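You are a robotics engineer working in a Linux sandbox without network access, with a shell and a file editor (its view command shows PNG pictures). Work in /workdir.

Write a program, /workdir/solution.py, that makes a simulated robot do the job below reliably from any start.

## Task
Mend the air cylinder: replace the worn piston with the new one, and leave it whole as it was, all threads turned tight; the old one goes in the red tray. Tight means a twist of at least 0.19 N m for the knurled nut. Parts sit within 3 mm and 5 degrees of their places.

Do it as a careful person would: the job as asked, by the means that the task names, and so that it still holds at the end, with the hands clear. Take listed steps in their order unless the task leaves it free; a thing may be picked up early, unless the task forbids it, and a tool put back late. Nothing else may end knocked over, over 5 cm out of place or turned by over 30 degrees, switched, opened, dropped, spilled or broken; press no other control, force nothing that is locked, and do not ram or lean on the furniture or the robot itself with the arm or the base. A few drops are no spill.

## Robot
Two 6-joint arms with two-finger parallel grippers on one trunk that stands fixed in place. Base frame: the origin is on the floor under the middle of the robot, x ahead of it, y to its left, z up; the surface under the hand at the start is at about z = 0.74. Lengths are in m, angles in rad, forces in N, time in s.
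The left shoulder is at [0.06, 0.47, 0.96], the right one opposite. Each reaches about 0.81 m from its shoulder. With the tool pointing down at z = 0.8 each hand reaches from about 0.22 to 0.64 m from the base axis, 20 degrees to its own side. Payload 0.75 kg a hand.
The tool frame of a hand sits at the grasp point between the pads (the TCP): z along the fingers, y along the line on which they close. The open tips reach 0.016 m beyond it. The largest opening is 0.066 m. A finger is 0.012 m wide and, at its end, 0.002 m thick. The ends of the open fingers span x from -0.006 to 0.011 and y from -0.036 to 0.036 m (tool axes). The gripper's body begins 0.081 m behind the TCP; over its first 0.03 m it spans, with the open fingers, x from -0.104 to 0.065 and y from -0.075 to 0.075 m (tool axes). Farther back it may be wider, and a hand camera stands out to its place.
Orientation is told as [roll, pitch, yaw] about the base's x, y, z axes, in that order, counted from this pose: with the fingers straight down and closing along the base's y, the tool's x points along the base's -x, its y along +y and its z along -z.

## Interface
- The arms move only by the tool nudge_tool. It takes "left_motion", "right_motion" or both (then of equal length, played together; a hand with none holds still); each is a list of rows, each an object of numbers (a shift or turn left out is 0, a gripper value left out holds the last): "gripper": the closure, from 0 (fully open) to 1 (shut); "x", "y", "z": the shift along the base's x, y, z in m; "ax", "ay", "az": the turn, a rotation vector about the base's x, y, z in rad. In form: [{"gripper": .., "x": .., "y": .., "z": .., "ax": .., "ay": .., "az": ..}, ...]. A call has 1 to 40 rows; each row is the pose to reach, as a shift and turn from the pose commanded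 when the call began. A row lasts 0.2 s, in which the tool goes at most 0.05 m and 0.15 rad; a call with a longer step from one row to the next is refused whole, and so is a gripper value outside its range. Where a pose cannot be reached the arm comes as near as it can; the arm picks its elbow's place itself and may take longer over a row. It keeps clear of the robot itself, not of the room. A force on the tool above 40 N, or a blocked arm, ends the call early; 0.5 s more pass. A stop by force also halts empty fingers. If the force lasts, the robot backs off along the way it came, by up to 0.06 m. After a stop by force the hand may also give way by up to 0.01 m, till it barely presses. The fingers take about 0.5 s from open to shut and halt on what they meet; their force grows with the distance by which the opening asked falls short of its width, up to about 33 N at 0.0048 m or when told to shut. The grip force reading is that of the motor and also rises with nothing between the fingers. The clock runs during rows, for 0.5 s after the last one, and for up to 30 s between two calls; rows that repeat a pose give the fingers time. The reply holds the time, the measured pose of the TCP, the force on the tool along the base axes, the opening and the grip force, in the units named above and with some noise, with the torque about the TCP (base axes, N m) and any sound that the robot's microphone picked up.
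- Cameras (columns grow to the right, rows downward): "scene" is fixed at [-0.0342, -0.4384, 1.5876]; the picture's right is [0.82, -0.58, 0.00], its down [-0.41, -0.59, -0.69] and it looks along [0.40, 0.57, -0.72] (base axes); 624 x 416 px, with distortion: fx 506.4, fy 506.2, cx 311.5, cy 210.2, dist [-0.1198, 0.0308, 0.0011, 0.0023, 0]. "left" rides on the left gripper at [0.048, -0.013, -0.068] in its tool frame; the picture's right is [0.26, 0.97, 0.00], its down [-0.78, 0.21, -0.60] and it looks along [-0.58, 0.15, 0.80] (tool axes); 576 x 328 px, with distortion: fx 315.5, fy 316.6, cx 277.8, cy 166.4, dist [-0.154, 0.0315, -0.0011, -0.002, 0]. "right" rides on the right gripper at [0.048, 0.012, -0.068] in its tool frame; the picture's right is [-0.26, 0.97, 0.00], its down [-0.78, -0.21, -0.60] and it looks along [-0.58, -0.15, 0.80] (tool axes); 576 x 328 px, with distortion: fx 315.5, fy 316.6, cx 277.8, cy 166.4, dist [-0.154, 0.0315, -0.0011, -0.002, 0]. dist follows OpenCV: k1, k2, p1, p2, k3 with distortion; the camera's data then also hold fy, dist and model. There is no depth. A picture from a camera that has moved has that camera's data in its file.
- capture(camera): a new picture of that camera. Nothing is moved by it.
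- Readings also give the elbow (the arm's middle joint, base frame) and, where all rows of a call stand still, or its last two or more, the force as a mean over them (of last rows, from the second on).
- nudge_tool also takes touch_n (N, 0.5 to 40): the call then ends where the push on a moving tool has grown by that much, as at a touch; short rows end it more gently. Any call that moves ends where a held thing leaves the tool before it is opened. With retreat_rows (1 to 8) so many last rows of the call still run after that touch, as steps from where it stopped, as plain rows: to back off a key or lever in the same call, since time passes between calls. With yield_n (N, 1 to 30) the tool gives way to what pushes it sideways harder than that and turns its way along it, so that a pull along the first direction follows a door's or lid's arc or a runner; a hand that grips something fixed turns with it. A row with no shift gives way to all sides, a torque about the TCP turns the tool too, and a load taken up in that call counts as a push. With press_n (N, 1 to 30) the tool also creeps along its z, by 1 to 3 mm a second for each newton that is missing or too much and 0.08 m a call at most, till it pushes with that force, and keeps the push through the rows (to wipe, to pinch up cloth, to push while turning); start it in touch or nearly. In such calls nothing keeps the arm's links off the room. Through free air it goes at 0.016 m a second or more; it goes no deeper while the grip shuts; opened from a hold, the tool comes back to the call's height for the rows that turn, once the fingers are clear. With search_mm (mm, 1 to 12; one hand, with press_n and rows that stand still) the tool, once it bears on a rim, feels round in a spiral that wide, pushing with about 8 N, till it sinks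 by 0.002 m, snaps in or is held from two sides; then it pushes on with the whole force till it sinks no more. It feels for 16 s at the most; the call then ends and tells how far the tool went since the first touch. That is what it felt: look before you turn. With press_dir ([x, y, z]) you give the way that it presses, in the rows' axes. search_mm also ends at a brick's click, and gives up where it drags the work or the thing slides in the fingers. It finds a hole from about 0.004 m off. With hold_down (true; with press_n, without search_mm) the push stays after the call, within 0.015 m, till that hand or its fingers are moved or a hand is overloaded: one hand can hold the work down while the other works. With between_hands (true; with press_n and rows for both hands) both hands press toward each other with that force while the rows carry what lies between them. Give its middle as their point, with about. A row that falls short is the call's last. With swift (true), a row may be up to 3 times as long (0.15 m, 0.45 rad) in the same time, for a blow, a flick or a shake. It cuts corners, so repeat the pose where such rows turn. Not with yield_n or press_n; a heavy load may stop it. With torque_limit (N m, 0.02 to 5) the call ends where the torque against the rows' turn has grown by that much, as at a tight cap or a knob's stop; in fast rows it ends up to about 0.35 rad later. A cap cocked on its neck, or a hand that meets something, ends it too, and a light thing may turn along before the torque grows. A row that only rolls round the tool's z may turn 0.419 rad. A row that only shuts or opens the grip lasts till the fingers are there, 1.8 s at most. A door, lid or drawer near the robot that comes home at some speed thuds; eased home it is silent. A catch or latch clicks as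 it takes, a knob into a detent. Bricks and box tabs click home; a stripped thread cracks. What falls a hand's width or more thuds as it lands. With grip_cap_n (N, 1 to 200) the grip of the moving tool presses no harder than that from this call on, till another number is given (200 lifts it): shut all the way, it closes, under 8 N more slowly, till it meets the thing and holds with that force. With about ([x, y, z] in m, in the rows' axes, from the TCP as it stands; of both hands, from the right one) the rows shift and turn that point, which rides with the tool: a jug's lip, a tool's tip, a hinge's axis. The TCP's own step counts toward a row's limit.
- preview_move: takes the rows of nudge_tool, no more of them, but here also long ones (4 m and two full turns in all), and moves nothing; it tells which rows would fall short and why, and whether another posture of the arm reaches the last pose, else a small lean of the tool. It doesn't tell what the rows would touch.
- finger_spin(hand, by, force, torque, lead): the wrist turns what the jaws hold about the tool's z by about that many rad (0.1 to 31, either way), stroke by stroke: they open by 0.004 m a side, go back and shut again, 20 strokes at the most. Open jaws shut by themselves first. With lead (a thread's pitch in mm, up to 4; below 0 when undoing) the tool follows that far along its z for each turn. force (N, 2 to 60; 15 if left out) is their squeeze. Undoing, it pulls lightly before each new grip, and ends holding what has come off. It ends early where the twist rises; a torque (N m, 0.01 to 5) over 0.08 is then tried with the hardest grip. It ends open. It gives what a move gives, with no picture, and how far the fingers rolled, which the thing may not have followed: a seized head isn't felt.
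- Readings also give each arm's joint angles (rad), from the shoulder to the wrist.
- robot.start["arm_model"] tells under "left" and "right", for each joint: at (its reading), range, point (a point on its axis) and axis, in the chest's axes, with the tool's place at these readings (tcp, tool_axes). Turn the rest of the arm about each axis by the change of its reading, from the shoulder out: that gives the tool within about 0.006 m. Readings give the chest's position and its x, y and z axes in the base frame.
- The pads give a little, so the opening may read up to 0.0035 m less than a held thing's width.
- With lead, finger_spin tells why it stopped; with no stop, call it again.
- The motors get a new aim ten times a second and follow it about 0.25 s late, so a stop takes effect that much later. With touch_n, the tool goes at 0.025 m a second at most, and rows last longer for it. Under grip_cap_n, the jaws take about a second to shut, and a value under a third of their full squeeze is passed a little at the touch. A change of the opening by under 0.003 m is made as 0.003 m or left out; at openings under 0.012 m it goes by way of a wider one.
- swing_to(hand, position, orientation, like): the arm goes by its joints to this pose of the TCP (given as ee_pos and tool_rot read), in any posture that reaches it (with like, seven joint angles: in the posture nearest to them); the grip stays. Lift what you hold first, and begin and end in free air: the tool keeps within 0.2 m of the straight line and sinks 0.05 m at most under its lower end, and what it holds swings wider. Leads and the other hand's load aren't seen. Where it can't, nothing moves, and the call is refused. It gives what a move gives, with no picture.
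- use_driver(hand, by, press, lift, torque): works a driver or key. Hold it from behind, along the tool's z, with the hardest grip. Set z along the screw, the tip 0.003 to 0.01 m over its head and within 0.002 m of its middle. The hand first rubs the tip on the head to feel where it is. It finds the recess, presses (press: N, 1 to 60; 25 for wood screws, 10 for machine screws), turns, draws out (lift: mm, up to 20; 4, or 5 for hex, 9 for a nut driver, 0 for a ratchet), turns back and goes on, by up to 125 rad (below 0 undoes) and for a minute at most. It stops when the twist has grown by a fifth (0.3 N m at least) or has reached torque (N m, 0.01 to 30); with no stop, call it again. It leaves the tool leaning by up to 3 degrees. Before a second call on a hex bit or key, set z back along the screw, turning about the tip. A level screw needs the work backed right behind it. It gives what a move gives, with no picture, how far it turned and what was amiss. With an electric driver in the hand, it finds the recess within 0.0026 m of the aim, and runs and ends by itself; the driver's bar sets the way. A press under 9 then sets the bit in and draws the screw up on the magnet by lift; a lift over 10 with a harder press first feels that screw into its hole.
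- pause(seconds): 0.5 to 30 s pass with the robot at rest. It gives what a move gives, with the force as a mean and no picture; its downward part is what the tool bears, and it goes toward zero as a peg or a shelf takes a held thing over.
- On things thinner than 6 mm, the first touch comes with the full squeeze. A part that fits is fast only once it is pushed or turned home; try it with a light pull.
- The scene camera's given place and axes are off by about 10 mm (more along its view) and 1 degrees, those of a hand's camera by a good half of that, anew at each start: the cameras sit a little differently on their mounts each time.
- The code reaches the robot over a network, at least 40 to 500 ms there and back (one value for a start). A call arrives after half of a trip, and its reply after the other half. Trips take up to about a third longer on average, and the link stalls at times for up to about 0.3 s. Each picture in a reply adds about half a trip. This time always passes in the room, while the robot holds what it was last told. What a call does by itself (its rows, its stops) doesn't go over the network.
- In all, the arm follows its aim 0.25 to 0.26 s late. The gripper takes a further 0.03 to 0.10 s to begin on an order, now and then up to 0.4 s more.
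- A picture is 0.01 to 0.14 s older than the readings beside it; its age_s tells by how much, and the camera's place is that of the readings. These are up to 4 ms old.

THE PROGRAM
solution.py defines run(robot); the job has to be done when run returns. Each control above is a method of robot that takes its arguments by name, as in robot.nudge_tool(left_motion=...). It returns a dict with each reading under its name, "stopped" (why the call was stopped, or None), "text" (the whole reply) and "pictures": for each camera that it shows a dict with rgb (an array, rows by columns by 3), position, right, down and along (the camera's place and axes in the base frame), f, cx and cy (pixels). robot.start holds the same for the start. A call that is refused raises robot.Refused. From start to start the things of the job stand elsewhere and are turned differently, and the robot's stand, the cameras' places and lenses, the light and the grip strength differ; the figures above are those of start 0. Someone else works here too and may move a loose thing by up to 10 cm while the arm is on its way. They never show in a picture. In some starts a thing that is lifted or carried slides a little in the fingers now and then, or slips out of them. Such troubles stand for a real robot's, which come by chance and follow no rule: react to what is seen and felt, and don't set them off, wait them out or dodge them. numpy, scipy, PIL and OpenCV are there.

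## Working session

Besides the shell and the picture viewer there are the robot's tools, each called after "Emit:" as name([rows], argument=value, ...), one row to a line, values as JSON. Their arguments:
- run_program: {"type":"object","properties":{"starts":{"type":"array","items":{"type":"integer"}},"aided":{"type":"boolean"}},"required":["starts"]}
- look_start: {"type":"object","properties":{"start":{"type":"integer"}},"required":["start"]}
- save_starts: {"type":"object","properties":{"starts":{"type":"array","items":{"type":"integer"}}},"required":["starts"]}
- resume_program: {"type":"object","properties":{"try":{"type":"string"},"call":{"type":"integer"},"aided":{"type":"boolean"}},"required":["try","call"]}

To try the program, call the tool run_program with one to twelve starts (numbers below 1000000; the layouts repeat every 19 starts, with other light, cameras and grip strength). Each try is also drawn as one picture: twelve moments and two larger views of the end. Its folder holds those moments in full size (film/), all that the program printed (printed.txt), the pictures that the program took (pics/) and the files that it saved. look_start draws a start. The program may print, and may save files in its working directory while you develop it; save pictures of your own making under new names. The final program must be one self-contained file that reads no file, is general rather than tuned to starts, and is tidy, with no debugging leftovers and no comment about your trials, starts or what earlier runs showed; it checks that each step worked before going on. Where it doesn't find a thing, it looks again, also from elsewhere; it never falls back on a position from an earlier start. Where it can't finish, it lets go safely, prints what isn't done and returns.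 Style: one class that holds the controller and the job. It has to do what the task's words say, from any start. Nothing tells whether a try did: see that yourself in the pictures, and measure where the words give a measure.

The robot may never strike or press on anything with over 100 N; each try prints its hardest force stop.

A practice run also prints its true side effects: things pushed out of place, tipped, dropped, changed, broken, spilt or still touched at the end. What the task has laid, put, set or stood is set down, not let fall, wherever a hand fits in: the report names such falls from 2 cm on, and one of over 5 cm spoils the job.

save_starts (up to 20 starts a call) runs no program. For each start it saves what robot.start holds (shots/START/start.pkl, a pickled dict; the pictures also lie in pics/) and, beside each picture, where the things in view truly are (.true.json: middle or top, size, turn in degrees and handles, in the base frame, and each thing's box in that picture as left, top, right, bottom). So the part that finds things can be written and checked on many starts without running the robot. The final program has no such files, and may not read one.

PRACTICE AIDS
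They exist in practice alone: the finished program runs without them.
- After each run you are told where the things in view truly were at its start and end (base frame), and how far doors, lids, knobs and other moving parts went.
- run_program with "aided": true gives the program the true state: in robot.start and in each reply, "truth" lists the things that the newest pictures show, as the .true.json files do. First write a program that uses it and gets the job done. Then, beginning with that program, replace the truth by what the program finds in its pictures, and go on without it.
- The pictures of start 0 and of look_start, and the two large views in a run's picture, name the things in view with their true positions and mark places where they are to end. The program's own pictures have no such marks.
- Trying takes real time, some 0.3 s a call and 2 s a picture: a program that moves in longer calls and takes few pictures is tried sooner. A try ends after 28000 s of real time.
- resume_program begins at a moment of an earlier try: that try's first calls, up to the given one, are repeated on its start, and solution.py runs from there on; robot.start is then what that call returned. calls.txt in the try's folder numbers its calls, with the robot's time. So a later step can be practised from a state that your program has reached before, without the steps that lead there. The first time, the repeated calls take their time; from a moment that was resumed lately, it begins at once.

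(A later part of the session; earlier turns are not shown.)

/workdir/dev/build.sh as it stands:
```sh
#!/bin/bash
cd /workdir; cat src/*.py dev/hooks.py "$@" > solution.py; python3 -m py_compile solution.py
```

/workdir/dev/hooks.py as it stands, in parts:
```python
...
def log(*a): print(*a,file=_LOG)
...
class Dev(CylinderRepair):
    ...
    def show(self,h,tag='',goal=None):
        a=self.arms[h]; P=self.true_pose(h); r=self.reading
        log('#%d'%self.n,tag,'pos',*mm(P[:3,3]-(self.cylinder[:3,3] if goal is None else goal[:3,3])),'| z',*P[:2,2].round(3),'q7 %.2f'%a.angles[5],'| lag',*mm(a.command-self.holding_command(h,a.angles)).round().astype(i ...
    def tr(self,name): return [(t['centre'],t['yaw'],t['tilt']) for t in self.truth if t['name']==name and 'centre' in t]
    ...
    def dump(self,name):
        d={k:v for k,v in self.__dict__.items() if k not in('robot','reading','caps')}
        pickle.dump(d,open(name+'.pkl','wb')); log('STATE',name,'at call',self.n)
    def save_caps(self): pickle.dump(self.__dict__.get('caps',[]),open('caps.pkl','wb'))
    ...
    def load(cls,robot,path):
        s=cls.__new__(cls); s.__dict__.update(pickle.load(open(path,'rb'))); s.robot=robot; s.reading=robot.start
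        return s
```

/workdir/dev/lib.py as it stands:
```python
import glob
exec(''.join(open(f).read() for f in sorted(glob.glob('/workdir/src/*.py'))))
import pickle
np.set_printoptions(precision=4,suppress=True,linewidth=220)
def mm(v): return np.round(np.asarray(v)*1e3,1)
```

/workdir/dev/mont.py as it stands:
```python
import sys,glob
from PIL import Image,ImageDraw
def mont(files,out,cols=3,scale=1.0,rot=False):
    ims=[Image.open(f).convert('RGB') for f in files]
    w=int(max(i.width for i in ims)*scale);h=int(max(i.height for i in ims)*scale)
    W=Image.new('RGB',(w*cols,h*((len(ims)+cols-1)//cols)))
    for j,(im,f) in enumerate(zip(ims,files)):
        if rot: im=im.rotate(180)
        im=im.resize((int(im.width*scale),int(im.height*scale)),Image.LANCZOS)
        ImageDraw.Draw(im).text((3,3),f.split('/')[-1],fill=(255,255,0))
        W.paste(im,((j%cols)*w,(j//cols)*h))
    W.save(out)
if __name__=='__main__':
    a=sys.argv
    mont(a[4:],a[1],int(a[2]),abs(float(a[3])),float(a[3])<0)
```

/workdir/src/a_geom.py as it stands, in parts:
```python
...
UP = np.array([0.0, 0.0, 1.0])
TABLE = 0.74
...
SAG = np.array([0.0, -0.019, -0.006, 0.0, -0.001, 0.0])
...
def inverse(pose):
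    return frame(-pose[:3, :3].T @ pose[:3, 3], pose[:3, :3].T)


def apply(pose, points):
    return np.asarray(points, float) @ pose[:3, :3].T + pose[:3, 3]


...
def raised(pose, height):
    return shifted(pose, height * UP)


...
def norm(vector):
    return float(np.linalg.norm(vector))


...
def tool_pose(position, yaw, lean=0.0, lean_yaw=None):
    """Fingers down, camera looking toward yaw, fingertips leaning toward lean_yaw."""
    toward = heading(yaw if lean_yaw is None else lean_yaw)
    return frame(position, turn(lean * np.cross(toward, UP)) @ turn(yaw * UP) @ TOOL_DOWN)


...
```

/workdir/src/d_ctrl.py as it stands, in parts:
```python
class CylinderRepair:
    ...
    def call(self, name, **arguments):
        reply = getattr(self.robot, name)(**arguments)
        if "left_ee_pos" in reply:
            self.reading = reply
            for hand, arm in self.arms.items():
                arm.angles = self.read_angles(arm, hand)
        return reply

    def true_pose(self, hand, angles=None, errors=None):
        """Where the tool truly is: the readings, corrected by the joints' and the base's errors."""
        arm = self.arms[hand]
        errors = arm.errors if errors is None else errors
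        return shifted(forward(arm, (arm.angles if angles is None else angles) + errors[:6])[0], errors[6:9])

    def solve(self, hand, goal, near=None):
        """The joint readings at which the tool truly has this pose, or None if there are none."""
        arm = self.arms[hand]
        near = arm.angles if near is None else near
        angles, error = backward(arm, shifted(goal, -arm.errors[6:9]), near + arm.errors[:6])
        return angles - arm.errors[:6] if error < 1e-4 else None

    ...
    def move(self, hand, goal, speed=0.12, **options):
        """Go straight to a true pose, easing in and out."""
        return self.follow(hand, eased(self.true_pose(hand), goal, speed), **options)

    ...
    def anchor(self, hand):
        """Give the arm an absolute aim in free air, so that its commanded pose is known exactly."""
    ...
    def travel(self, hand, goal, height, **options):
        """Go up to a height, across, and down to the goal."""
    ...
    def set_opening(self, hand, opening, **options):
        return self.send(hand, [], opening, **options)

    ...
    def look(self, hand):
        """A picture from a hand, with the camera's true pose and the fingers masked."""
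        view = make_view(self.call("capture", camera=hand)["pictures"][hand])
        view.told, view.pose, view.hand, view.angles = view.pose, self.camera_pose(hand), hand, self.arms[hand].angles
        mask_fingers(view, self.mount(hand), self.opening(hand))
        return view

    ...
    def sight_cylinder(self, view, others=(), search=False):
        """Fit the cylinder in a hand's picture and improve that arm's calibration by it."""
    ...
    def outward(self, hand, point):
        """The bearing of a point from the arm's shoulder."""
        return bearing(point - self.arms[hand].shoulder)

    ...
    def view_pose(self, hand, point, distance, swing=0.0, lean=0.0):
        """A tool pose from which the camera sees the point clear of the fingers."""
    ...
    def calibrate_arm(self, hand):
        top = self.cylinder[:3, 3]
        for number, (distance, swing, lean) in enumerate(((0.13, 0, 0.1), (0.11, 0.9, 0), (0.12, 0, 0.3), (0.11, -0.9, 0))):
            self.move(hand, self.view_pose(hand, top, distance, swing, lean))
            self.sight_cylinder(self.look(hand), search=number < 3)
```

```bash
cd /workdir; cat dev/e9.py; cut -c1-260 runs/012_start0/dev.log | tail -60; ls runs/012_start0/pics | tail -20
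```

```text
def run(robot):
    j=Dev(robot); j.truth=robot.start['truth']
    go(j,robot)
def mv(j,h,goal,var):
    arm=j.arms[h]; angles=arm.angles; cmds=[]
    gain,tail=var
    F=FRICTION*gain
    lead=np.clip(arm.command-j.holding_command(h,angles),-FRICTION,FRICTION)
    for pose in eased(j.true_pose(h),goal,0.06):
        f=j.solve(h,pose,angles); lead=np.clip(lead+(f-angles)*FRICTION/0.0015,-F,F); angles=f
        cmds.append(j.holding_command(h,angles)+lead)
    base=j.holding_command(h,angles)
    cmds+=[base+lead*np.array(t) for t in tail]
    j.send(h,cmds); e1=np.r_[pose_error(j.true_pose(h),goal)[:3],arm.angles-angles,np.sign(lead)]
    q=arm.command[5]; c=arm.command.copy(); u=np.eye(6)[5]
    j.send(h,[c+u*x for x in (.3,.6,.9,.6,.3,0)])
    return np.r_[e1,pose_error(j.true_pose(h),goal)[:3],arm.angles-angles]
def go(j,robot):
    j.cylinder=frame((.3,0,.838)); h='right'; j.anchor(h)
    j.move('left',tool_pose((0.3,0.4,1.05),-0.5))
    S=[0,1,0,0,0,0]; one=np.ones(6)
    V=[(one,[]),(one,[1,1,.2]),(np.array(S),[1,1,.2]),(np.array([1,1,.5,.5,.5,.5]),[1,.2]),(one,[S,S,np.array(S)*.5]),(np.array([.7,.85,.4,.3,.3,.5]),[S,np.array(S)*.5])]
    rng=np.random.default_rng(1); rec={}
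    for rep in range(5):
        for k,var in enumerate(V):
            p=np.array([rng.uniform(.25,.42),rng.uniform(-.3,-.15),0.93]); p[:2]=j.arms[h].shoulder[:2]+heading(j.outward(h,p))[:2]*rng.uniform(.48,.56)
            G=tool_pose(p+0.04*UP,j.outward(h,p))
            rec.setdefault((k,'side'),[]).append(mv(j,h,G,var))
            rec.setdefault((k,'down'),[]).append(mv(j,h,raised(G,-0.04),var))
    pickle.dump(rec,open('rec.pkl','wb'))
#379 centred pos 1.2 -0.9 4.3 | z 0.003 0.003 q7 -2.77 | lag 2 7 -8 1 8 -6 | F -0.5 0.0 -0.7 Mz 0.0 | open 0.0315 0.1
#380 back pos -0.4 0.1 2.0 | z -0.001 -0.001 q7 2.80 | lag -1 -1 -1 -2 4 3 | F 0.5 3.0 1.4 Mz -0.03 | open 0.0315 0.1
#381 turned pos 0.0 0.2 1.8 | z 0.001 0.001 q7 -2.79 | lag 0 0 -4 0 8 -8 | F 0.2 0.6 0.7 Mz 0.03 | open 0.0232 33.0
#382 pull pos -0.4 -0.8 5.0 | z 0.0 0.001 q7 -2.79 | lag 0 -14 -15 0 15 0 | F 0.5 0.9 -0.8 Mz 0.0 | open 0.0232 33.0
#385 centred pos -0.4 -0.6 1.6 | z -0.002 -0.002 q7 -2.79 | lag 0 1 -5 -1 4 0 | F -0.6 0.0 0.1 Mz -0.01 | open 0.0313 0.2
#386 back pos -1.2 0.4 2.3 | z -0.003 0.0 q7 2.80 | lag -1 1 -3 -3 4 5 | F 1.1 2.2 -0.2 Mz -0.01 | open 0.0313 0.1
#387 turned pos -0.0 -0.1 1.5 | z 0.003 0.002 q7 -2.79 | lag -1 3 -10 2 14 -9 | F 1.1 4.0 3.2 Mz -0.01 | open 0.0237 33.2
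#388 pull pos -0.0 -0.5 3.2 | z 0.004 0.003 q7 -2.79 | lag 0 -17 -16 0 20 1 | F 2.4 3.4 -3.5 Mz -0.01 | open 0.0237 33.3
#391 centred pos -1.1 -3.1 -0.5 | z -0.001 -0.008 q7 -2.79 | lag 0 5 -20 3 10 0 | F 0.2 -0.6 -0.8 Mz 0.01 | open 0.0306 0.1
#392 back pos -0.2 1.3 6.5 | z 0.001 0.005 q7 2.80 | lag -1 4 6 -2 -2 3 | F 0.4 -0.6 0.6 Mz 0.01 | open 0.0306 0.0
#393 turned pos 1.0 0.7 6.3 | z 0.004 0.005 q7 -2.78 | lag 1 5 2 1 1 -12 | F 0.4 2.6 3.1 Mz 0.02 | open 0.0239 33.0
#394 pull pos -0.2 -0.5 4.6 | z 0.005 0.008 q7 -2.78 | lag 0 -13 -19 1 22 -3 | F 2.3 5.4 -2.8 Mz 0.0 | open 0.0239 33.9
#397 back pos 0.6 1.4 5.1 | z 0.002 0.007 q7 2.80 | lag 0 0 1 -3 3 10 | F 0.0 3.1 0.2 Mz -0.01 | open 0.0308 0.2
#398 turned pos 5.7 4.4 7.0 | z 0.017 0.027 q7 -2.78 | lag 4 2 3 3 23 -15 | F 4.8 9.1 -0.1 Mz -0.02 | open 0.0209 32.7
#399 pull pos -0.5 -0.2 1.5 | z 0.014 0.027 q7 -2.78 | lag 0 -20 -16 -2 21 -2 | F 2.5 4.8 -4.2 Mz 0.0 | open 0.0209 32.7
#402 centred pos 2.6 -0.9 3.7 | z -0.001 -0.002 q7 -2.78 | lag 4 0 3 0 -2 0 | F -2.2 -1.8 -0.8 Mz 0.01 | open 0.0308 0.1
#403 back pos -0.4 -0.4 2.3 | z -0.004 -0.002 q7 2.80 | lag 0 0 -2 -4 1 6 | F 1.3 3.7 -0.4 Mz 0.0 | open 0.0308 0.1
#404 turned pos -0.4 -0.1 2.4 | z 0.0 -0.002 q7 -2.79 | lag -2 0 -3 1 3 -3 | F 0.5 -0.2 -0.3 Mz 0.01 | open 0.0237 33.4
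#405 pull pos -0.2 -0.8 2.5 | z -0.003 -0.006 q7 -2.79 | lag 1 -21 -11 -1 14 2 | F 2.0 3.0 -3.5 Mz 0.0 | open 0.0237 33.0
#408 back pos -1.4 0.5 2.9 | z -0.001 0.002 q7 2.80 | lag -1 4 -4 -3 5 5 | F 1.2 1.3 -0.8 Mz -0.03 | open 0.0308 0.0
#409 turned pos 0.6 0.4 2.8 | z 0.005 0.003 q7 -2.78 | lag 0 3 -4 2 8 -10 | F 0.5 1.3 0.8 Mz 0.04 | open 0.0232 33.0
#410 pull pos -0.5 -0.7 2.9 | z 0.005 0.002 q7 -2.79 | lag 0 -16 -18 0 21 2 | F 2.0 3.4 -3.3 Mz -0.04 | open 0.0232 33.2
turned 223.99999999999986
([0.287, 0.026, 0.869], 32.0, 1)
 #415 t=831.8 nudge_tool {} | stopped in row 20 (right hand): the held thing left the tool; the commanded pose is now the measured one
([0.302, -0.136, 0.749], -141.0, 0)
 #417 t=834.2 nudge_tool {} | stopped in row 8 (right hand): the force on the tool passed its limit at 44 N (the readings are from after the stop); the commanded pose is now the measured one
#417 set pos 4.7 5.8 14.2 | z 0.011 0.014 q7 0.02 | lag 0 0 0 0 0 0 | F -0.1 -0.6 3.3 Mz 0.01 | open 0.0 25.8
([0.302, -0.136, 0.749], -141.0, 0)
#422 sight right 0.74 398 0.1 -0.5 0.1 -2.9 -1.7 0.1
#423 down pos 0.7 -1.0 -0.4 | z -0.001 -0.006 q7 0.02 | lag 1 0 3 2 -6 -3 | F 1.9 -0.4 -0.3 Mz -0.01 | open 0.034 0.0
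#425 back pos -1.4 -2.1 -5.9 | z -0.004 -0.001 q7 2.80 | lag 0 1 -19 -4 20 9 | F 0.5 1.5 -0.9 Mz 0.01 | open 0.0311 0.1
#426 turned pos -0.4 -0.8 -4.6 | z 0.007 0.001 q7 -2.78 | lag -3 2 -16 6 22 -11 | F 2.0 1.8 0.2 Mz -0.02 | open 0.0232 32.5
#428 centred pos -1.1 -1.8 -1.7 | z 0.009 0.006 q7 -2.78 | lag -2 5 -23 6 23 -4 | F 1.0 1.5 -0.6 Mz 0.01 | open 0.0313 0.1
#429 back pos -2.5 -1.4 -1.0 | z 0.003 0.007 q7 2.80 | lag -2 6 -22 -2 20 8 | F 0.2 0.9 -0.6 Mz 0.02 | open 0.0313 0.0
#430 turned pos -0.5 -1.1 0.2 | z 0.01 0.007 q7 -2.77 | lag -2 6 -17 5 18 -18 | F 1.2 0.0 3.7 Mz -0.05 | open 0.0235 32.9
#432 back pos -0.7 -0.6 0.4 | z 0.006 0.011 q7 2.80 | lag 0 6 -17 -2 20 9 | F 1.1 2.0 -0.5 Mz -0.02 | open 0.0315 0.0
#433 turned pos 0.1 -0.5 1.3 | z 0.011 0.012 q7 -2.78 | lag -1 8 -17 3 20 -13 | F 1.1 2.3 3.9 Mz -0.03 | open 0.0232 32.8
#435 back pos -1.8 -0.9 1.2 | z 0.004 0.01 q7 2.80 | lag -1 8 -18 -3 17 10 | F 1.1 1.5 -0.9 Mz -0.01 | open 0.0313 0.0
#436 turned pos -0.3 -0.9 2.2 | z 0.012 0.011 q7 -2.78 | lag -2 11 -19 5 19 -15 | F 1.4 2.5 4.7 Mz -0.04 | open 0.0237 33.2
#438 back pos -1.5 -0.3 2.3 | z 0.005 0.013 q7 2.80 | lag -1 10 -18 -3 18 5 | F 1.0 0.4 0.1 Mz -0.02 | open 0.0306 0.1
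#439 turned pos -0.1 -0.6 3.1 | z 0.012 0.01 q7 -2.78 | lag -2 10 -14 5 14 -15 | F 0.5 1.2 5.1 Mz -0.03 | open 0.0235 33.4
#441 back pos -3.0 1.7 2.0 | z 0.008 0.019 q7 2.80 | lag -6 10 -19 -4 25 10 | F 1.6 3.5 0.3 Mz 0.03 | open 0.0315 0.8
#442 turned pos 1.0 0.2 2.6 | z 0.014 0.015 q7 -2.78 | lag 0 9 -14 5 21 -14 | F 1.9 3.2 3.0 Mz -0.03 | open 0.0232 32.8
#443 pull pos -0.4 -0.2 0.2 | z 0.019 0.019 q7 -2.77 | lag -2 -21 -21 4 36 -4 | F 5.7 10.6 -17.5 Mz 0.01 | open 0.0232 33.0
#446 back pos -1.8 -1.6 -0.8 | z 0.015 0.02 q7 2.80 | lag -2 10 -25 -3 23 9 | F 1.9 2.7 -0.6 Mz 0.02 | open 0.0313 0.0
#447 turned pos -0.2 -0.9 0.2 | z 0.016 0.015 q7 -2.78 | lag -2 5 -12 2 11 -12 | F -0.3 -0.1 1.7 Mz -0.03 | open 0.0235 33.1
#448 pull pos -0.4 -0.3 0.2 | z 0.022 0.018 q7 -2.78 | lag -2 -22 -20 4 35 -6 | F 5.6 10.0 -14.7 Mz -0.04 | open 0.0235 33.2
#451 centred pos -3.1 -2.9 3.1 | z 0.005 -0.002 q7 -2.77 | lag -4 12 -23 5 13 -2 | F -1.9 -2.6 0.4 Mz 0.01 | open 0.0315 0.0
#452 back pos -1.3 -1.4 3.7 | z 0.003 0.007 q7 2.80 | lag 0 10 -18 -2 16 11 | F 0.1 -0.2 -0.4 Mz -0.03 | open 0.0315 0.1
#453 turned pos -1.4 -1.2 4.1 | z 0.008 0.003 q7 -2.78 | lag -3 10 -16 5 13 -9 | F 1.0 0.0 1.8 Mz 0.0 | open 0.0235 33.1
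#454 pull pos -0.6 -1.9 6.5 | z 0.014 0.006 q7 -2.78 | lag -1 -8 -21 4 22 1 | F 1.7 2.7 -2.5 Mz -0.01 | open 0.0235 33.0
turned 44.800000000000004
([0.286, -0.053, 0.874], 144.0, 1)
 #458 t=930.4 nudge_tool {} | stopped in row 15 (right hand): the held thing left the tool; the commanded pose is now the measured one
([0.238, -0.131, 0.749], -14.0, 0)
 #460 t=932.7 nudge_tool {} | right hand out of reach, approached as far as the arm can: row 7 (row 7: the arm would meet the robot's body; short by 0.006 m and 0.0 rad)
#460 set pos 2.0 3.2 13.6 | z 0.004 -0.002 q7 0.03 | lag -2 32 17 7 -46 -8 | F -4.9 -8.8 31.0 Mz -0.03 | open 0.0 23.1
([0.238, -0.13, 0.749], -14.0, 0)
STATE s1 at call 463
235_right.json
235_right.png
239_right.json
239_right.png
241_right.json
241_right.png
465_right.json
465_right.png
469_right.json
469_right.png
473_right.json
473_right.png
475_right.json
475_right.png
510_right.json
510_right.png
514_right.json
514_right.png
518_right.json
518_right.png
```

View /workdir/start0/pics/000_scene.png

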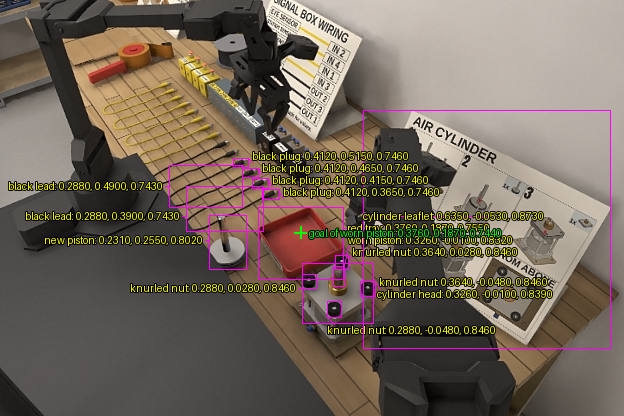

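```bash
cd /workdir; ls runs/012_start0/pics | tr '\n' ' '; sed -n '405,470p' runs/012_start0/calls.txt | cut -c1-200; python3 dev/mont.py /tmp/m.png 3 0.8 runs/012_start0/pics/{465,469,473,510,514,518}_right.png
```

```text
000_left.json 000_left.png 000_right.json 000_right.png 000_scene.json 000_scene.png 006_right.json 006_right.png 009_right.json 009_right.png 012_right.json 012_right.png 015_right.json 015_right.png 018_right.json 018_right.png 190_right.json 190_right.png 193_right.json 193_right.png 197_right.json 197_right.png 200_right.json 200_right.png 231_right.json 231_right.png 235_right.json 235_right.png 239_right.json 239_right.png 241_right.json 241_right.png 465_right.json 465_right.png 469_right.json 469_right.png 473_right.json 473_right.png 475_right.json 475_right.png 510_right.json 510_right.png 514_right.json 514_right.png 518_right.json 518_right.png 405 810.2 s nudge_tool
406 811.7 s nudge_tool
407 812.8 s nudge_tool
408 816.2 s nudge_tool
409 820.0 s nudge_tool
410 821.3 s nudge_tool
411 822.8 s nudge_tool
412 825.0 s nudge_tool
413 825.1 s capture
414 827.2 s nudge_tool
415 831.8 s nudge_tool
416 831.9 s capture
417 834.2 s nudge_tool
418 835.2 s nudge_tool
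419 836.9 s nudge_tool
420 837.0 s capture
421 841.4 s nudge_tool
422 841.5 s capture
423 844.6 s nudge_tool
424 845.9 s nudge_tool
425 848.0 s nudge_tool
426 851.9 s nudge_tool
427 852.9 s nudge_tool
428 854.7 s nudge_tool
429 858.2 s nudge_tool
430 862.1 s nudge_tool
431 863.1 s nudge_tool
432 866.5 s nudge_tool
433 870.5 s nudge_tool
434 871.6 s nudge_tool
435 875.1 s nudge_tool
436 879.0 s nudge_tool
437 880.4 s nudge_tool
438 884.1 s nudge_tool
439 888.0 s nudge_tool
440 889.6 s nudge_tool
441 893.1 s nudge_tool
442 896.9 s nudge_tool
443 898.2 s nudge_tool
444 899.6 s nudge_tool
445 901.1 s nudge_tool
446 904.5 s nudge_tool
447 908.4 s nudge_tool
448 909.6 s nudge_tool
449 911.1 s nudge_tool
450 912.1 s nudge_tool
451 913.8 s nudge_tool
452 917.2 s nudge_tool
453 921.1 s nudge_tool
454 922.4 s nudge_tool
455 924.4 s nudge_tool
456 924.6 s capture
457 926.8 s nudge_tool
458 930.4 s nudge_tool
459 930.5 s capture
460 932.7 s nudge_tool
461 935.0 s nudge_tool
462 936.7 s nudge_tool
463 936.8 s capture
```

View /tmp/m.png

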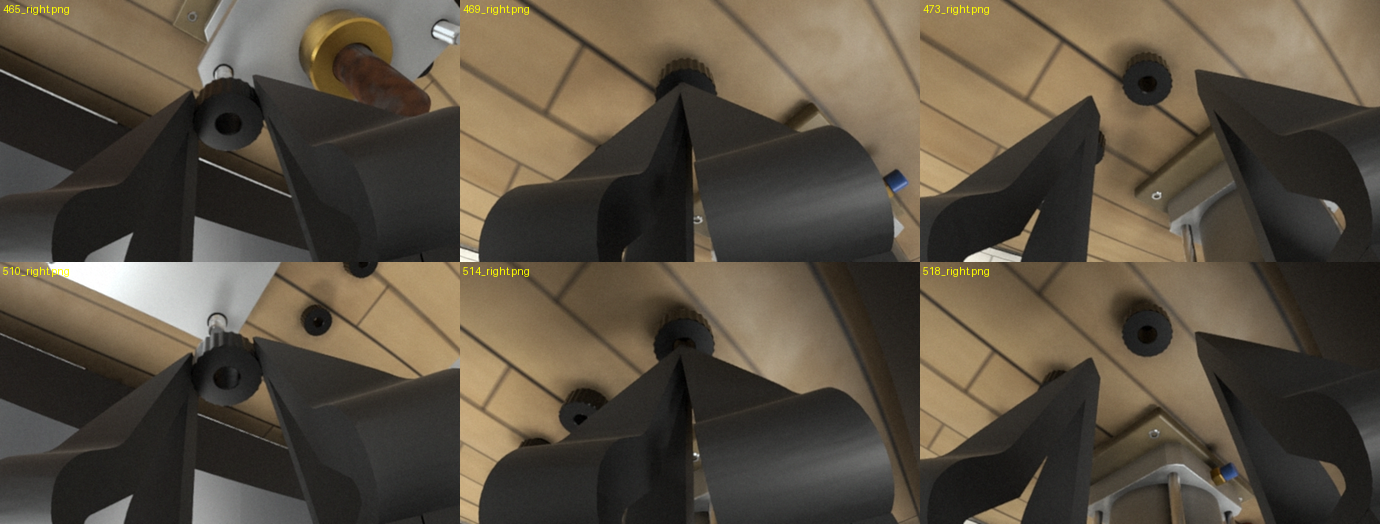

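```bash
cd /workdir; ls runs/012_start0 runs/012_start0/film; cat runs/012_start0/printed.txt | tail; python3 - <<'E'
exec(open('dev/lib.py').read())
caps=pickle.load(open('runs/012_start0/caps.pkl','rb'))
for c in caps:
    if c['n']>100:
        T=c['tool']; nuts=[t for t in (c['truth'] or []) if t['name']=='knurled nut' and 'centre' in t]
        n=min(nuts,key=lambda t:norm(np.array(t['centre'])-T[:3,3]))
        print(c['n'],mm(T[:3,3]),T[:3,2].round(3),c['opening'],n['centre'],n['tilt'],'in tool',mm(apply(inverse(T),n['centre'])))
E
grep -n "left the tool" runs/012_start0/dev.log | cut -c1-200
```

```text
runs/012_start0:
calls.txt
caps.pkl
dev.log
film
film.png
pics
printed.txt
s1.pkl
solution.py

runs/012_start0/film:
00_0s.png
01_44s.png
02_81s.png
03_118s.png
04_166s.png
05_232s.png
06_294s.png
07_416s.png
08_572s.png
09_710s.png
10_832s.png
11_937s.png
158 [362.4  27.9 877.6] [ 0.08   0.131 -0.988] 0.0237 [0.363, 0.028, 0.869] 8 in tool [1.  0.2 8.6]
161 [ 420.3 -130.   774.3] [ 0.125  0.116 -0.985] 0.0237 [0.42, -0.13, 0.764] 4 in tool [ 1.9  0.2 10.1]
165 [ 420.2 -130.7  798.9] [ 0.121  0.111 -0.986] 0.0396 [0.42, -0.131, 0.749] 0 in tool [ 8.6  0.  49.1]
167 [367.2 -49.6 915.2] [ 0.102  0.137 -0.985] 0.0336 [0.364, -0.048, 0.846] 0 in tool [12.4  3.7 68.1]
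195 [360.6 -51.8 887.9] [ 0.091  0.129 -0.987] 0.0232 [0.361, -0.051, 0.878] 13 in tool [-0.7  0.1  9.9]
198 [ 360.3 -139.3  777.5] [ 0.118  0.129 -0.985] 0.0232 [0.361, -0.137, 0.767] 6 in tool [-0.3  1.  10.7]
202 [ 359.8 -141.3  799.4] [ 0.113  0.129 -0.985] 0.0403 [0.36, -0.137, 0.749] 0 in tool [ 5.4  2.6 50.2]
204 [289.7  30.1 911.9] [-0.001  0.001 -1.   ] 0.0343 [0.288, 0.028, 0.846] 0 in tool [ 2.7  0.6 65.9]
413 [287.9  26.8 878.5] [ 0.005 -0.002 -1.   ] 0.0232 [0.287, 0.026, 0.869] 1 in tool [-1.2 -0.2  9.5]
416 [ 303.4 -135.9  776.1] [ 0.006 -0.006 -1.   ] 0.0 [0.302, -0.136, 0.749] 0 in tool [ 0.9  1.3 27.1]
420 [ 299.6 -140.5  800. ] [ 0.004  0.003 -1.   ] 0.04 [0.302, -0.136, 0.749] 0 in tool [-4.8  0.7 51.1]
422 [287.9 -49.6 912.3] [-0.001 -0.007 -1.   ] 0.034 [0.288, -0.048, 0.846] 0 in tool [-1.9  0.8 66.2]
456 [284.7 -54.2 886.4] [ 0.014  0.004 -1.   ] 0.0235 [0.286, -0.053, 0.874] 1 in tool [ 1.6 -0.1 12.4]
459 [ 240.8 -127.6  779.9] [-0.001 -0.007 -1.   ] 0.0 [0.238, -0.131, 0.749] 0 in tool [ 4.1  0.9 30.9]
463 [ 239.9 -130.7  802.1] [-0.001 -0.009 -1.   ] 0.04 [0.238, -0.13, 0.749] 0 in tool [-0.2  2.2 53.1]
152: #233 t=438.7 nudge_tool {} | stopped in row 7 (right hand): the held thing left the tool; the commanded pose is now the measured one
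173: #265 t=508.0 nudge_tool {} | stopped in row 7 (right hand): the held thing left the tool; the commanded pose is now the measured one
185: #282 t=542.8 nudge_tool {} | stopped in row 7 (right hand): the held thing left the tool; the commanded pose is now the measured one
271: #415 t=831.8 nudge_tool {} | stopped in row 20 (right hand): the held thing left the tool; the commanded pose is now the measured one
301: #458 t=930.4 nudge_tool {} | stopped in row 15 (right hand): the held thing left the tool; the commanded pose is now the measured one
```

```bash
cd /workdir; cat > dev/e10.py <<'E'
def run(robot):
    j=Dev.load(robot,'/workdir/runs/012_start0/s1.pkl')
    try: go(j,robot)
    finally: j.save_caps()
def go(j,robot):
    h='right'; a=j.arms[h]; a.sag=SAG.copy(); j.anchor(h); j.show(h,'anch')
    j.move(h,raised(j.true_pose(h),0.12)); j.move(h,tool_pose((0.3,-0.33,1.0),0.5),opening=0.05)
    j.calibrate_arm('left')
    c=j.cylinder[:3,3]
    side=tool_pose(c+np.array([-0.05,0.2,0.06]),-1.35,0.75)
    j.move('left',side); j.look('left')
    out=j.outward(h,c)
    g=tool_pose(c+0.020*UP,out)
    j.travel(h,raised(g,0.06),0.95); j.sight_cylinder(j.look(h))
    j.move(h,g,0.05); j.show(h,'down',g); j.look(h)
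    j.dump('s1')
    j.set_opening(h,0.0); j.show(h,'gripped',g); j.look(h)
    P=j.true_pose(h)
    for z in (0.005,0.01,0.015,0.02,0.03,0.05,0.07,0.09,0.12):
        j.move(h,raised(P,z),0.03,learn=False); j.show(h,'lift %g'%z,P)
        if z in (0.02,0.05,0.09,0.12):
            j.look('left'); log(j.tr('cylinder head'),j.tr('worn piston'))
    j.look(h); j.call('capture',camera='scene')
    j.dump('s2')
E
dev/build.sh dev/e10.py
```

```text
(no output)
```

Emit:
resume_program(try="012_start0", call=463, aided=true)

```text
start 0: the program ran to its end; ended at 1004 s after 34 calls; force stops 1, the hardest at 44 N; side effects: cy head is still touched; picture: runs/013_start0/film.png
truly, at the start (base frame, m): new piston middle [0.231, 0.255, 0.802], turned -117.0 degrees; cylinder head middle [0.326, -0.01, 0.839], turned -90.0 degrees; knurled nut middle [0.288, 0.028, 0.846], turned -90.0 degrees; knurled nut middle [0.364, 0.028, 0.846], turned -90.0 degrees; knurled nut middle [0.288, -0.048, 0.846], turned -90.0 degrees; knurled nut middle [0.364, -0.048, 0.846], turned -90.0 degrees; worn piston middle [0.326, -0.01, 0.832], turned -90.0 degrees; red tray top [0.376, 0.187, 0.744], turned -95.0 degrees; red tray middle [0.376, 0.187, 0.755], turned -95.0 degrees; cylinder leaflet middle [0.635, -0.053, 0.873], turned -79.0 degrees; black plug middle [0.412, 0.365, 0.746], turned -90.0 degrees; black lead middle [0.288, 0.39, 0.743]; black plug middle [0.412, 0.415, 0.746], turned -90.0 degrees; black plug middle [0.412, 0.465, 0.746], turned -90.0 degrees; black lead middle [0.288, 0.49, 0.743]; black plug middle [0.412, 0.515, 0.746], turned -90.0 degrees
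truly, at the end (base frame, m): new piston middle [0.231, 0.255, 0.802], turned -117.0 degrees; cylinder head middle [0.326, -0.012, 0.945], turned -90.0 degrees; knurled nut middle [0.42, -0.131, 0.749], turned -159.0 degrees; knurled nut middle [0.238, -0.13, 0.749], turned -14.0 degrees; worn piston middle [0.326, -0.01, 0.832], turned -90.0 degrees; red tray top [0.376, 0.187, 0.744], turned -95.0 degrees; red tray middle [0.376, 0.187, 0.755], turned -95.0 degrees; black lead middle [0.288, 0.39, 0.743]; black plug middle [0.412, 0.365, 0.746], turned -90.0 degrees; cylinder leaflet middle [0.635, -0.053, 0.873], turned -79.0 degrees; black lead middle [0.288, 0.49, 0.743]
```

```bash
cd /workdir; cut -c1-220 runs/013_start0/dev.log; ls runs/013_start0/pics/*.png | tr '\n' ' '; python3 dev/mont.py /tmp/m.png 3 -0.85 $(ls runs/013_start0/pics/*.png | grep -v scene | tail -9)
```

```text
#464 anch pos -85.7 -120.9 -35.8 | z 0.001 -0.01 q7 0.03 | lag 0 0 0 2 0 -3 | F -0.1 0.4 -0.9 Mz 0.0 | open 0.04 0.0
#468 sight left 0.80 198 -7.7 0.2 1.8 -31.2 57.1 76.3
#470 sight left 0.80 163 1.1 -0.1 1.2 1.8 -16.3 -8.7
#472 sight left 0.81 204 0.6 0.5 0.7 1.4 8.8 -8.3
#474 sight left 0.92 185 -0.3 -0.2 0.7 -8.7 4.9 -12.3
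#478 sight right 0.86 169 -0.0 0.2 0.4 -0.3 -0.1 -0.3
#479 down pos 1.6 0.3 -3.0 | z -0.001 -0.004 q7 0.02 | lag 2 -6 8 1 -2 -4 | F 1.2 2.3 0.2 Mz -0.01 | open 0.0499 0.0
STATE s1 at call 480
#481 gripped pos 0.9 0.2 -2.8 | z -0.001 -0.005 q7 0.02 | lag 0 -5 6 1 -2 -3 | F 0.8 1.0 0.9 Mz -0.05 | open 0.0357 32.8
#483 lift 0.005 pos -0.7 -0.5 0.2 | z -0.002 -0.009 q7 0.02 | lag -1 -9 -5 2 7 -3 | F 1.7 4.6 -5.4 Mz -0.02 | open 0.0357 32.7
#484 lift 0.01 pos -0.8 -0.6 1.3 | z -0.003 -0.011 q7 0.02 | lag -1 -14 -10 2 15 -3 | F 2.4 5.4 -7.6 Mz 0.0 | open 0.0357 32.9
#485 lift 0.015 pos -0.9 -0.4 4.5 | z -0.006 -0.013 q7 0.02 | lag -1 -18 -7 0 13 -3 | F 4.8 7.2 -9.1 Mz -0.03 | open 0.0357 33.1
#486 lift 0.02 pos -0.6 -0.5 8.6 | z -0.008 -0.016 q7 0.02 | lag 0 -22 -3 0 9 -3 | F 3.7 6.2 -7.3 Mz 0.0 | open 0.0357 32.9
[([0.326, -0.011, 0.848], -90.0, 0)] [([0.326, -0.01, 0.832], -88.0, 0)]
#488 lift 0.03 pos -1.1 -0.6 16.4 | z -0.006 -0.016 q7 0.02 | lag -2 -21 -12 1 19 -4 | F 4.9 9.3 -7.7 Mz -0.05 | open 0.0357 33.0
#489 lift 0.05 pos -1.8 -2.2 30.0 | z -0.017 -0.034 q7 0.03 | lag -1 -35 -10 0 9 -5 | F 4.4 5.7 -11.8 Mz -0.07 | open 0.0357 32.8
[([0.325, -0.012, 0.868], -90.0, 3)] [([0.326, -0.011, 0.837], -90.0, 2)]
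#491 lift 0.07 pos -1.5 -1.3 55.0 | z -0.014 -0.028 q7 0.02 | lag -1 -26 -8 0 6 -4 | F 3.7 6.2 -3.6 Mz 0.0 | open 0.0357 33.3
#492 lift 0.09 pos -1.7 -1.6 76.1 | z -0.015 -0.028 q7 0.02 | lag -1 -21 -13 -1 5 -4 | F 1.2 2.8 -7.3 Mz 0.01 | open 0.0357 32.9
[([0.325, -0.011, 0.915], -90.0, 4)] [([0.326, -0.01, 0.832], -90.0, 0)]
#494 lift 0.12 pos -1.5 -1.7 106.3 | z -0.014 -0.031 q7 0.02 | lag -2 -20 -16 2 3 -3 | F 0.6 1.8 -5.6 Mz -0.02 | open 0.0357 32.9
[([0.326, -0.012, 0.945], -90.0, 3)] [([0.326, -0.01, 0.832], -90.0, 0)]
STATE s2 at call 497
runs/013_start0/pics/519_right.png runs/013_start0/pics/524_left.png runs/013_start0/pics/526_left.png runs/013_start0/pics/528_left.png runs/013_start0/pics/530_left.png runs/013_start0/pics/532_left.png runs/013_start0/pics/534_right.png runs/013_start0/pics/537_right.png runs/013_start0/pics/539_right.png runs/013_start0/pics/544_left.png runs/013_start0/pics/547_left.png runs/013_start0/pics/550_left.png runs/013_start0/pics/552_left.png runs/013_start0/pics/553_right.png runs/013_start0/pics/554_scene.png 
```

View /tmp/m.png

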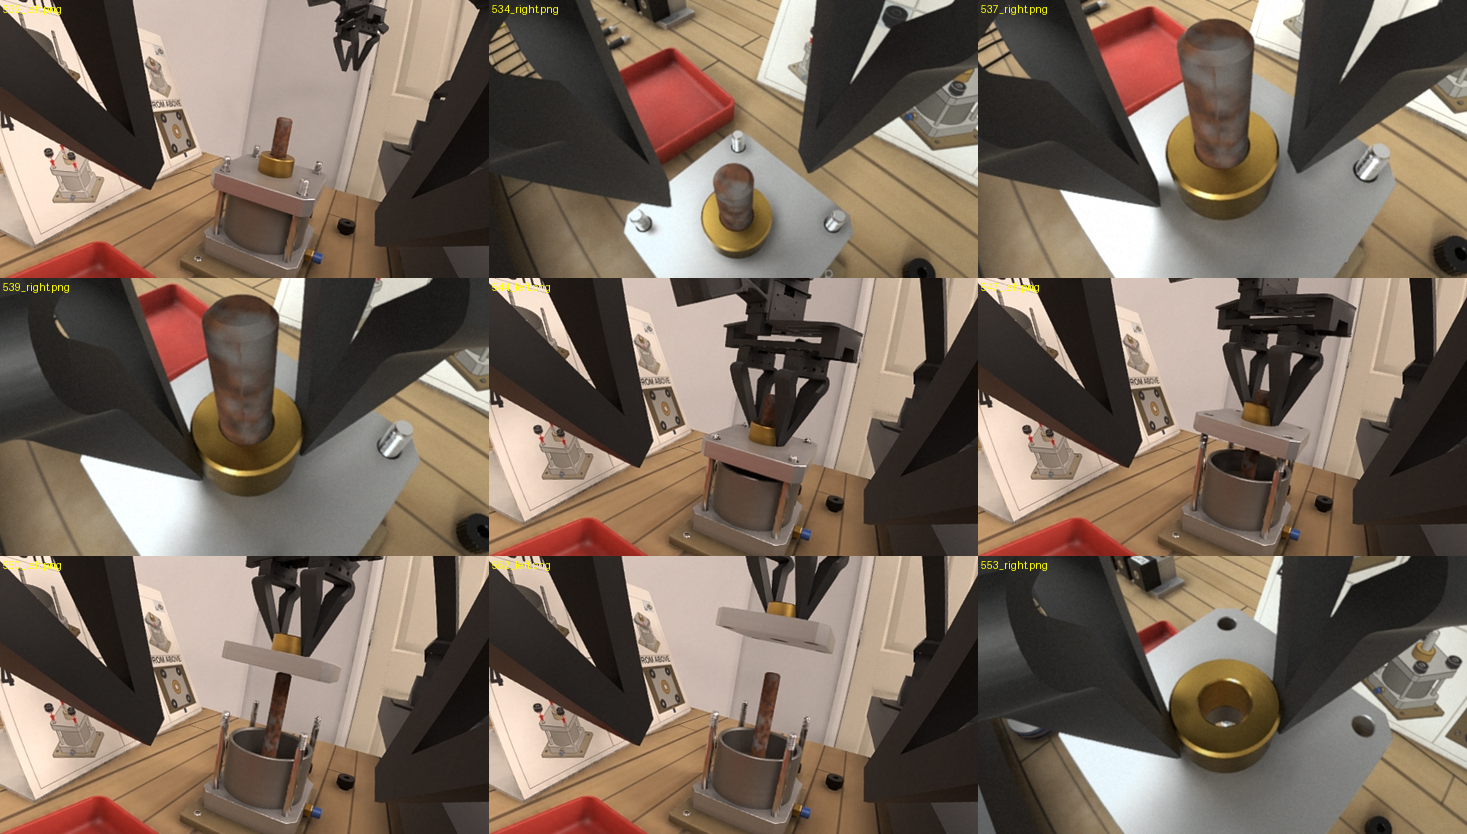

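```bash
cd /workdir; cat > dev/e11.py <<'E'
def run(robot):
    j=Dev.load(robot,'/workdir/runs/013_start0/s2.pkl')
    try: go(j,robot)
    finally: j.save_caps()
def go(j,robot):
    h='right'; a=j.arms[h]; c=j.cylinder[:3,3]; out=j.outward(h,c)
    j.fitted.head=False
    a.load=5.0
    for k,d in enumerate(((0,-0.05,0.13),(0,-0.05,0.16),(0,-0.05,0.13),(-0.05,-0.08,0.13),(-0.05,-0.08,0.16),(-0.05,-0.08,0.13),(0,-0.2,0.13),(0,-0.2,0.08),(0,-0.2,0.11))):
        G=tool_pose(c+d,out); j.move(h,G,0.08,learn=False); j.show(h,'load %s'%(d,),G); log('   err',mm(a.angles-j.solve(h,G)))
        if k in (2,5):
            j.look(h); log(j.tr('cylinder head'))
    G=tool_pose((0.35,-0.225,TABLE+0.015+0.017),out)
    j.travel(h,raised(G,0.02),0.9,learn=False); j.show(h,'above',G); j.look(h); log(j.tr('cylinder head'))
    j.move(h,G,0.02,learn=False); j.show(h,'set',G)
    a.load=0
    j.move(h,G,0.02,learn=False); j.show(h,'unload',G)
    j.set_opening(h,0.05); j.move(h,raised(G,0.06)); j.look(h); log(j.tr('cylinder head'))
    g=tool_pose(c+0.040*UP,out)
    j.travel(h,raised(g,0.06),0.95,opening=0.04); j.look(h)
    j.move(h,g,0.05); j.show(h,'down',g); j.look(h)
    j.dump('s1')
    j.set_opening(h,0.0); j.show(h,'gripped',g); j.look(h)
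    P=j.true_pose(h); a.load=3
    for z in (0.01,0.02,0.03,0.05,0.07,0.09,0.12):
        j.move(h,raised(P,z),0.03,learn=False); j.show(h,'lift %g'%z,P)
        if z in (0.05,0.09,0.12):
            j.look('left'); j.look(h); log(j.tr('worn piston'))
    j.dump('s2')
    G=tool_pose(c+(0,-0.12,0.12),out); j.move(h,G,learn=False); j.show(h,'aside',G); j.look(h); j.look('left')
    for d,sw,le in ((0.12,0,0.1),(0.09,0.8,0.0),(0.07,0,0.0)):
        j.move('left',j.view_pose('left',c-0.02*UP,d,sw,le)); j.look('left')
    p=np.array([0.231,0.255,0.80])
    for d,sw,le in ((0.15,0,0.1),(0.12,0,0.6)):
        j.travel('left',j.view_pose('left',p,d,sw,le),0.97); j.look('left')
E
dev/build.sh dev/e11.py
```

```text
(no output)
```

Emit:
resume_program(try="013_start0", call=497, aided=true)

```text
start 0: the program ran to its end; ended at 1089 s after 50 calls; force stops 0; side effects: cy worn is still touched; picture: runs/014_start0/film.png
truly, at the start (base frame, m): new piston middle [0.231, 0.255, 0.802], turned -117.0 degrees; cylinder head middle [0.326, -0.01, 0.839], turned -90.0 degrees; knurled nut middle [0.288, 0.028, 0.846], turned -90.0 degrees; knurled nut middle [0.364, 0.028, 0.846], turned -90.0 degrees; knurled nut middle [0.288, -0.048, 0.846], turned -90.0 degrees; knurled nut middle [0.364, -0.048, 0.846], turned -90.0 degrees; worn piston middle [0.326, -0.01, 0.832], turned -90.0 degrees; red tray top [0.376, 0.187, 0.744], turned -95.0 degrees; red tray middle [0.376, 0.187, 0.755], turned -95.0 degrees; cylinder leaflet middle [0.635, -0.053, 0.873], turned -79.0 degrees; black plug middle [0.412, 0.365, 0.746], turned -90.0 degrees; black lead middle [0.288, 0.39, 0.743]; black plug middle [0.412, 0.415, 0.746], turned -90.0 degrees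; black plug middle [0.412, 0.465, 0.746], turned -90.0 degrees; black lead middle [0.288, 0.49, 0.743]; black plug middle [0.412, 0.515, 0.746], turned -90.0 degrees
truly, at the end (base frame, m): new piston middle [0.231, 0.255, 0.802], turned -117.0 degrees; cylinder head middle [0.351, -0.223, 0.757], turned -90.0 degrees; knurled nut middle [0.302, -0.136, 0.749], turned -141.0 degrees; knurled nut middle [0.42, -0.131, 0.749], turned -159.0 degrees; knurled nut middle [0.238, -0.13, 0.749], turned -14.0 degrees; worn piston middle [0.329, -0.126, 0.922], turned -90.0 degrees; red tray top [0.376, 0.187, 0.744], turned -95.0 degrees; black lead middle [0.288, 0.39, 0.743]; black lead middle [0.288, 0.49, 0.743]; black plug middle [0.412, 0.365, 0.746], turned -90.0 degrees; red tray middle [0.376, 0.187, 0.755], turned -95.0 degrees; black plug middle [0.412, 0.415, 0.746], turned -90.0 degrees; black plug middle [0.412, 0.465, 0.746], turned -90.0 degrees; black plug middle [0.412, 0.515, 0.746], turned -90.0 degrees; cylinder leaflet middle [0.635, -0.053, 0.873], turned -79.0 degrees; black plug middle [0.412, 0.564, 0.746], turned -90.0 degrees
```

```bash
cd /workdir; cut -c1-220 runs/014_start0/dev.log; ls runs/014_start0/pics/*.png | xargs -n1 basename | tr '\n' ' '; python3 dev/mont.py /tmp/m.png 4 -0.7 $(ls runs/014_start0/pics/*.png | grep -v scene | tail -20)
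```

```text
#498 load (0, -0.05, 0.13) pos -0.0 1.4 -1.9 | z 0.001 -0.001 q7 -0.03 | lag -2 -8 3 1 2 -3 | F 1.5 1.4 -5.0 Mz -0.02 | open 0.0357 33.0
   err [ 2.   5.6 -2.7 -1.1 -2.5  3.2]
#499 load (0, -0.05, 0.16) pos -2.1 -0.5 -3.9 | z -0.007 -0.009 q7 -0.03 | lag -2 -6 -8 -2 0 -2 | F -0.1 -0.2 -6.6 Mz 0.01 | open 0.0357 33.2
   err [ 2.5  3.2  8.   1.6 -0.   2.1]
#500 load (0, -0.05, 0.13) pos -1.5 -0.7 0.8 | z -0.001 -0.001 q7 -0.03 | lag -2 7 -5 0 -1 -2 | F -1.9 -2.6 -6.1 Mz 0.04 | open 0.0357 33.2
   err [ 1.8 -4.5  4.8  0.1  1.4  2. ]
[([0.325, -0.06, 0.952], -90.0, 5)]
#502 load (-0.05, -0.08, 0.13) pos 0.7 0.2 -1.2 | z 0.0 0.001 q7 0.02 | lag 1 -5 -1 0 4 4 | F 1.9 2.0 -5.4 Mz 0.02 | open 0.0357 33.0
   err [-1.2  2.2  0.8  0.2 -3.6 -4.5]
#503 load (-0.05, -0.08, 0.16) pos 0.4 -1.2 -4.4 | z 0.001 -0.005 q7 0.02 | lag 1 -5 -12 3 9 5 | F 0.5 0.5 -6.4 Mz -0.02 | open 0.0357 33.2
   err [-0.7  2.1 11.7 -3.3 -9.4 -5.1]
#504 load (-0.05, -0.08, 0.13) pos 1.0 0.5 2.1 | z 0.002 0.004 q7 0.02 | lag 1 4 5 0 -2 3 | F 0.1 -0.2 -5.3 Mz 0.01 | open 0.0357 33.1
   err [-1.4 -1.2 -5.4  0.1  2.3 -2.6]
[([0.277, -0.089, 0.953], -90.0, 5)]
#506 load (0, -0.2, 0.13) pos 0.1 1.3 1.8 | z 0.007 0.007 q7 -0.25 | lag -2 2 0 0 5 -1 | F 2.7 2.1 -4.5 Mz 0.03 | open 0.0357 32.6
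   err [ 2.1 -4.7  0.   0.2 -5.2  1.1]
#507 load (0, -0.2, 0.08) pos 0.3 -0.2 3.1 | z 0.007 0.005 q7 -0.26 | lag 1 12 -1 1 1 3 | F -0.2 0.0 -4.5 Mz -0.03 | open 0.0357 32.8
   err [-0.6 -9.3  1.3 -0.9 -0.5 -2.7]
#508 load (0, -0.2, 0.11) pos -1.8 -2.4 0.6 | z 0.001 0.002 q7 -0.26 | lag 1 8 -12 0 4 2 | F -0.5 -0.1 -6.1 Mz 0.02 | open 0.0357 33.0
   err [ -1.3 -11.   12.4   0.3  -3.4  -2.5]
#509 above pos 1.5 0.9 22.3 | z 0.009 0.007 q7 -0.33 | lag 0 10 -1 1 5 -1 | F 1.3 1.1 -5.0 Mz -0.02 | open 0.0357 33.4
[([0.351, -0.223, 0.777], -90.0, 6)]
#511 set pos 1.4 1.4 2.9 | z 0.006 0.005 q7 -0.33 | lag 0 9 3 -1 -1 1 | F -0.1 0.3 -2.6 Mz -0.02 | open 0.0357 32.7
#512 unload pos 2.0 1.7 2.6 | z 0.008 0.007 q7 -0.33 | lag 0 8 2 -1 2 5 | F -0.9 -0.8 3.7 Mz -0.01 | open 0.0357 33.2
[([0.351, -0.223, 0.757], -90.0, 0)]
#518 down pos 0.5 0.2 -0.9 | z -0.001 -0.0 q7 0.01 | lag 1 0 2 0 0 3 | F 1.4 2.8 0.0 Mz -0.01 | open 0.0398 0.0
STATE s1 at call 519
#520 gripped pos 0.5 0.1 -2.0 | z -0.0 -0.001 q7 0.01 | lag 1 -1 0 0 3 3 | F 1.8 3.5 2.7 Mz 0.0 | open 0.0154 32.7
#522 lift 0.01 pos -1.4 -2.1 1.7 | z -0.006 -0.012 q7 0.01 | lag -1 -10 -14 1 9 0 | F 0.3 0.8 -5.5 Mz -0.03 | open 0.0154 33.1
#523 lift 0.02 pos -1.3 -1.9 10.5 | z -0.01 -0.016 q7 0.01 | lag 0 -16 -8 0 4 1 | F 1.9 3.0 -4.6 Mz -0.01 | open 0.0154 32.9
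#524 lift 0.03 pos -1.2 -2.0 20.8 | z -0.01 -0.016 q7 0.01 | lag 0 -15 -8 0 3 5 | F 0.3 0.0 -5.2 Mz 0.0 | open 0.0154 32.7
#525 lift 0.05 pos -1.2 -1.4 40.0 | z -0.012 -0.018 q7 0.01 | lag 0 -19 -5 -2 0 1 | F 0.2 -0.1 -5.4 Mz 0.03 | open 0.0154 32.3
[([0.325, -0.011, 0.872], -90.0, 2)]
#528 lift 0.07 pos -0.9 -0.6 59.2 | z -0.008 -0.014 q7 0.01 | lag -1 -16 -13 0 11 1 | F 3.0 5.6 -4.5 Mz 0.0 | open 0.0154 33.0
#529 lift 0.09 pos -0.8 -1.1 80.6 | z -0.01 -0.017 q7 0.01 | lag 0 -15 -10 0 3 2 | F 0.2 1.0 -4.7 Mz 0.0 | open 0.0154 33.2
[([0.326, -0.011, 0.913], -90.0, 2)]
#532 lift 0.12 pos -0.7 -0.5 114.9 | z -0.004 -0.005 q7 0.01 | lag 0 4 -20 -1 12 3 | F 1.5 2.9 -3.9 Mz 0.0 | open 0.0154 33.0
[([0.327, -0.01, 0.947], -90.0, 3)]
STATE s2 at call 534
#535 aside pos -0.2 2.0 -3.9 | z -0.003 -0.003 q7 -0.12 | lag -3 -14 3 -1 4 0 | F 1.7 2.2 -4.2 Mz -0.01 | open 0.0154 32.7
 #544 t=1082.2 nudge_tool {} | stopped in row 9 (left hand): the arm was blocked; the commanded pose is now the measured one
556_scene.png 560_right.png 564_right.png 569_right.png 574_right.png 576_right.png 578_right.png 580_right.png 585_left.png 586_right.png 590_left.png 591_right.png 593_left.png 594_right.png 596_right.png 597_left.png 599_left.png 601_left.png 603_left.png 605_left.png 607_left.png 
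```

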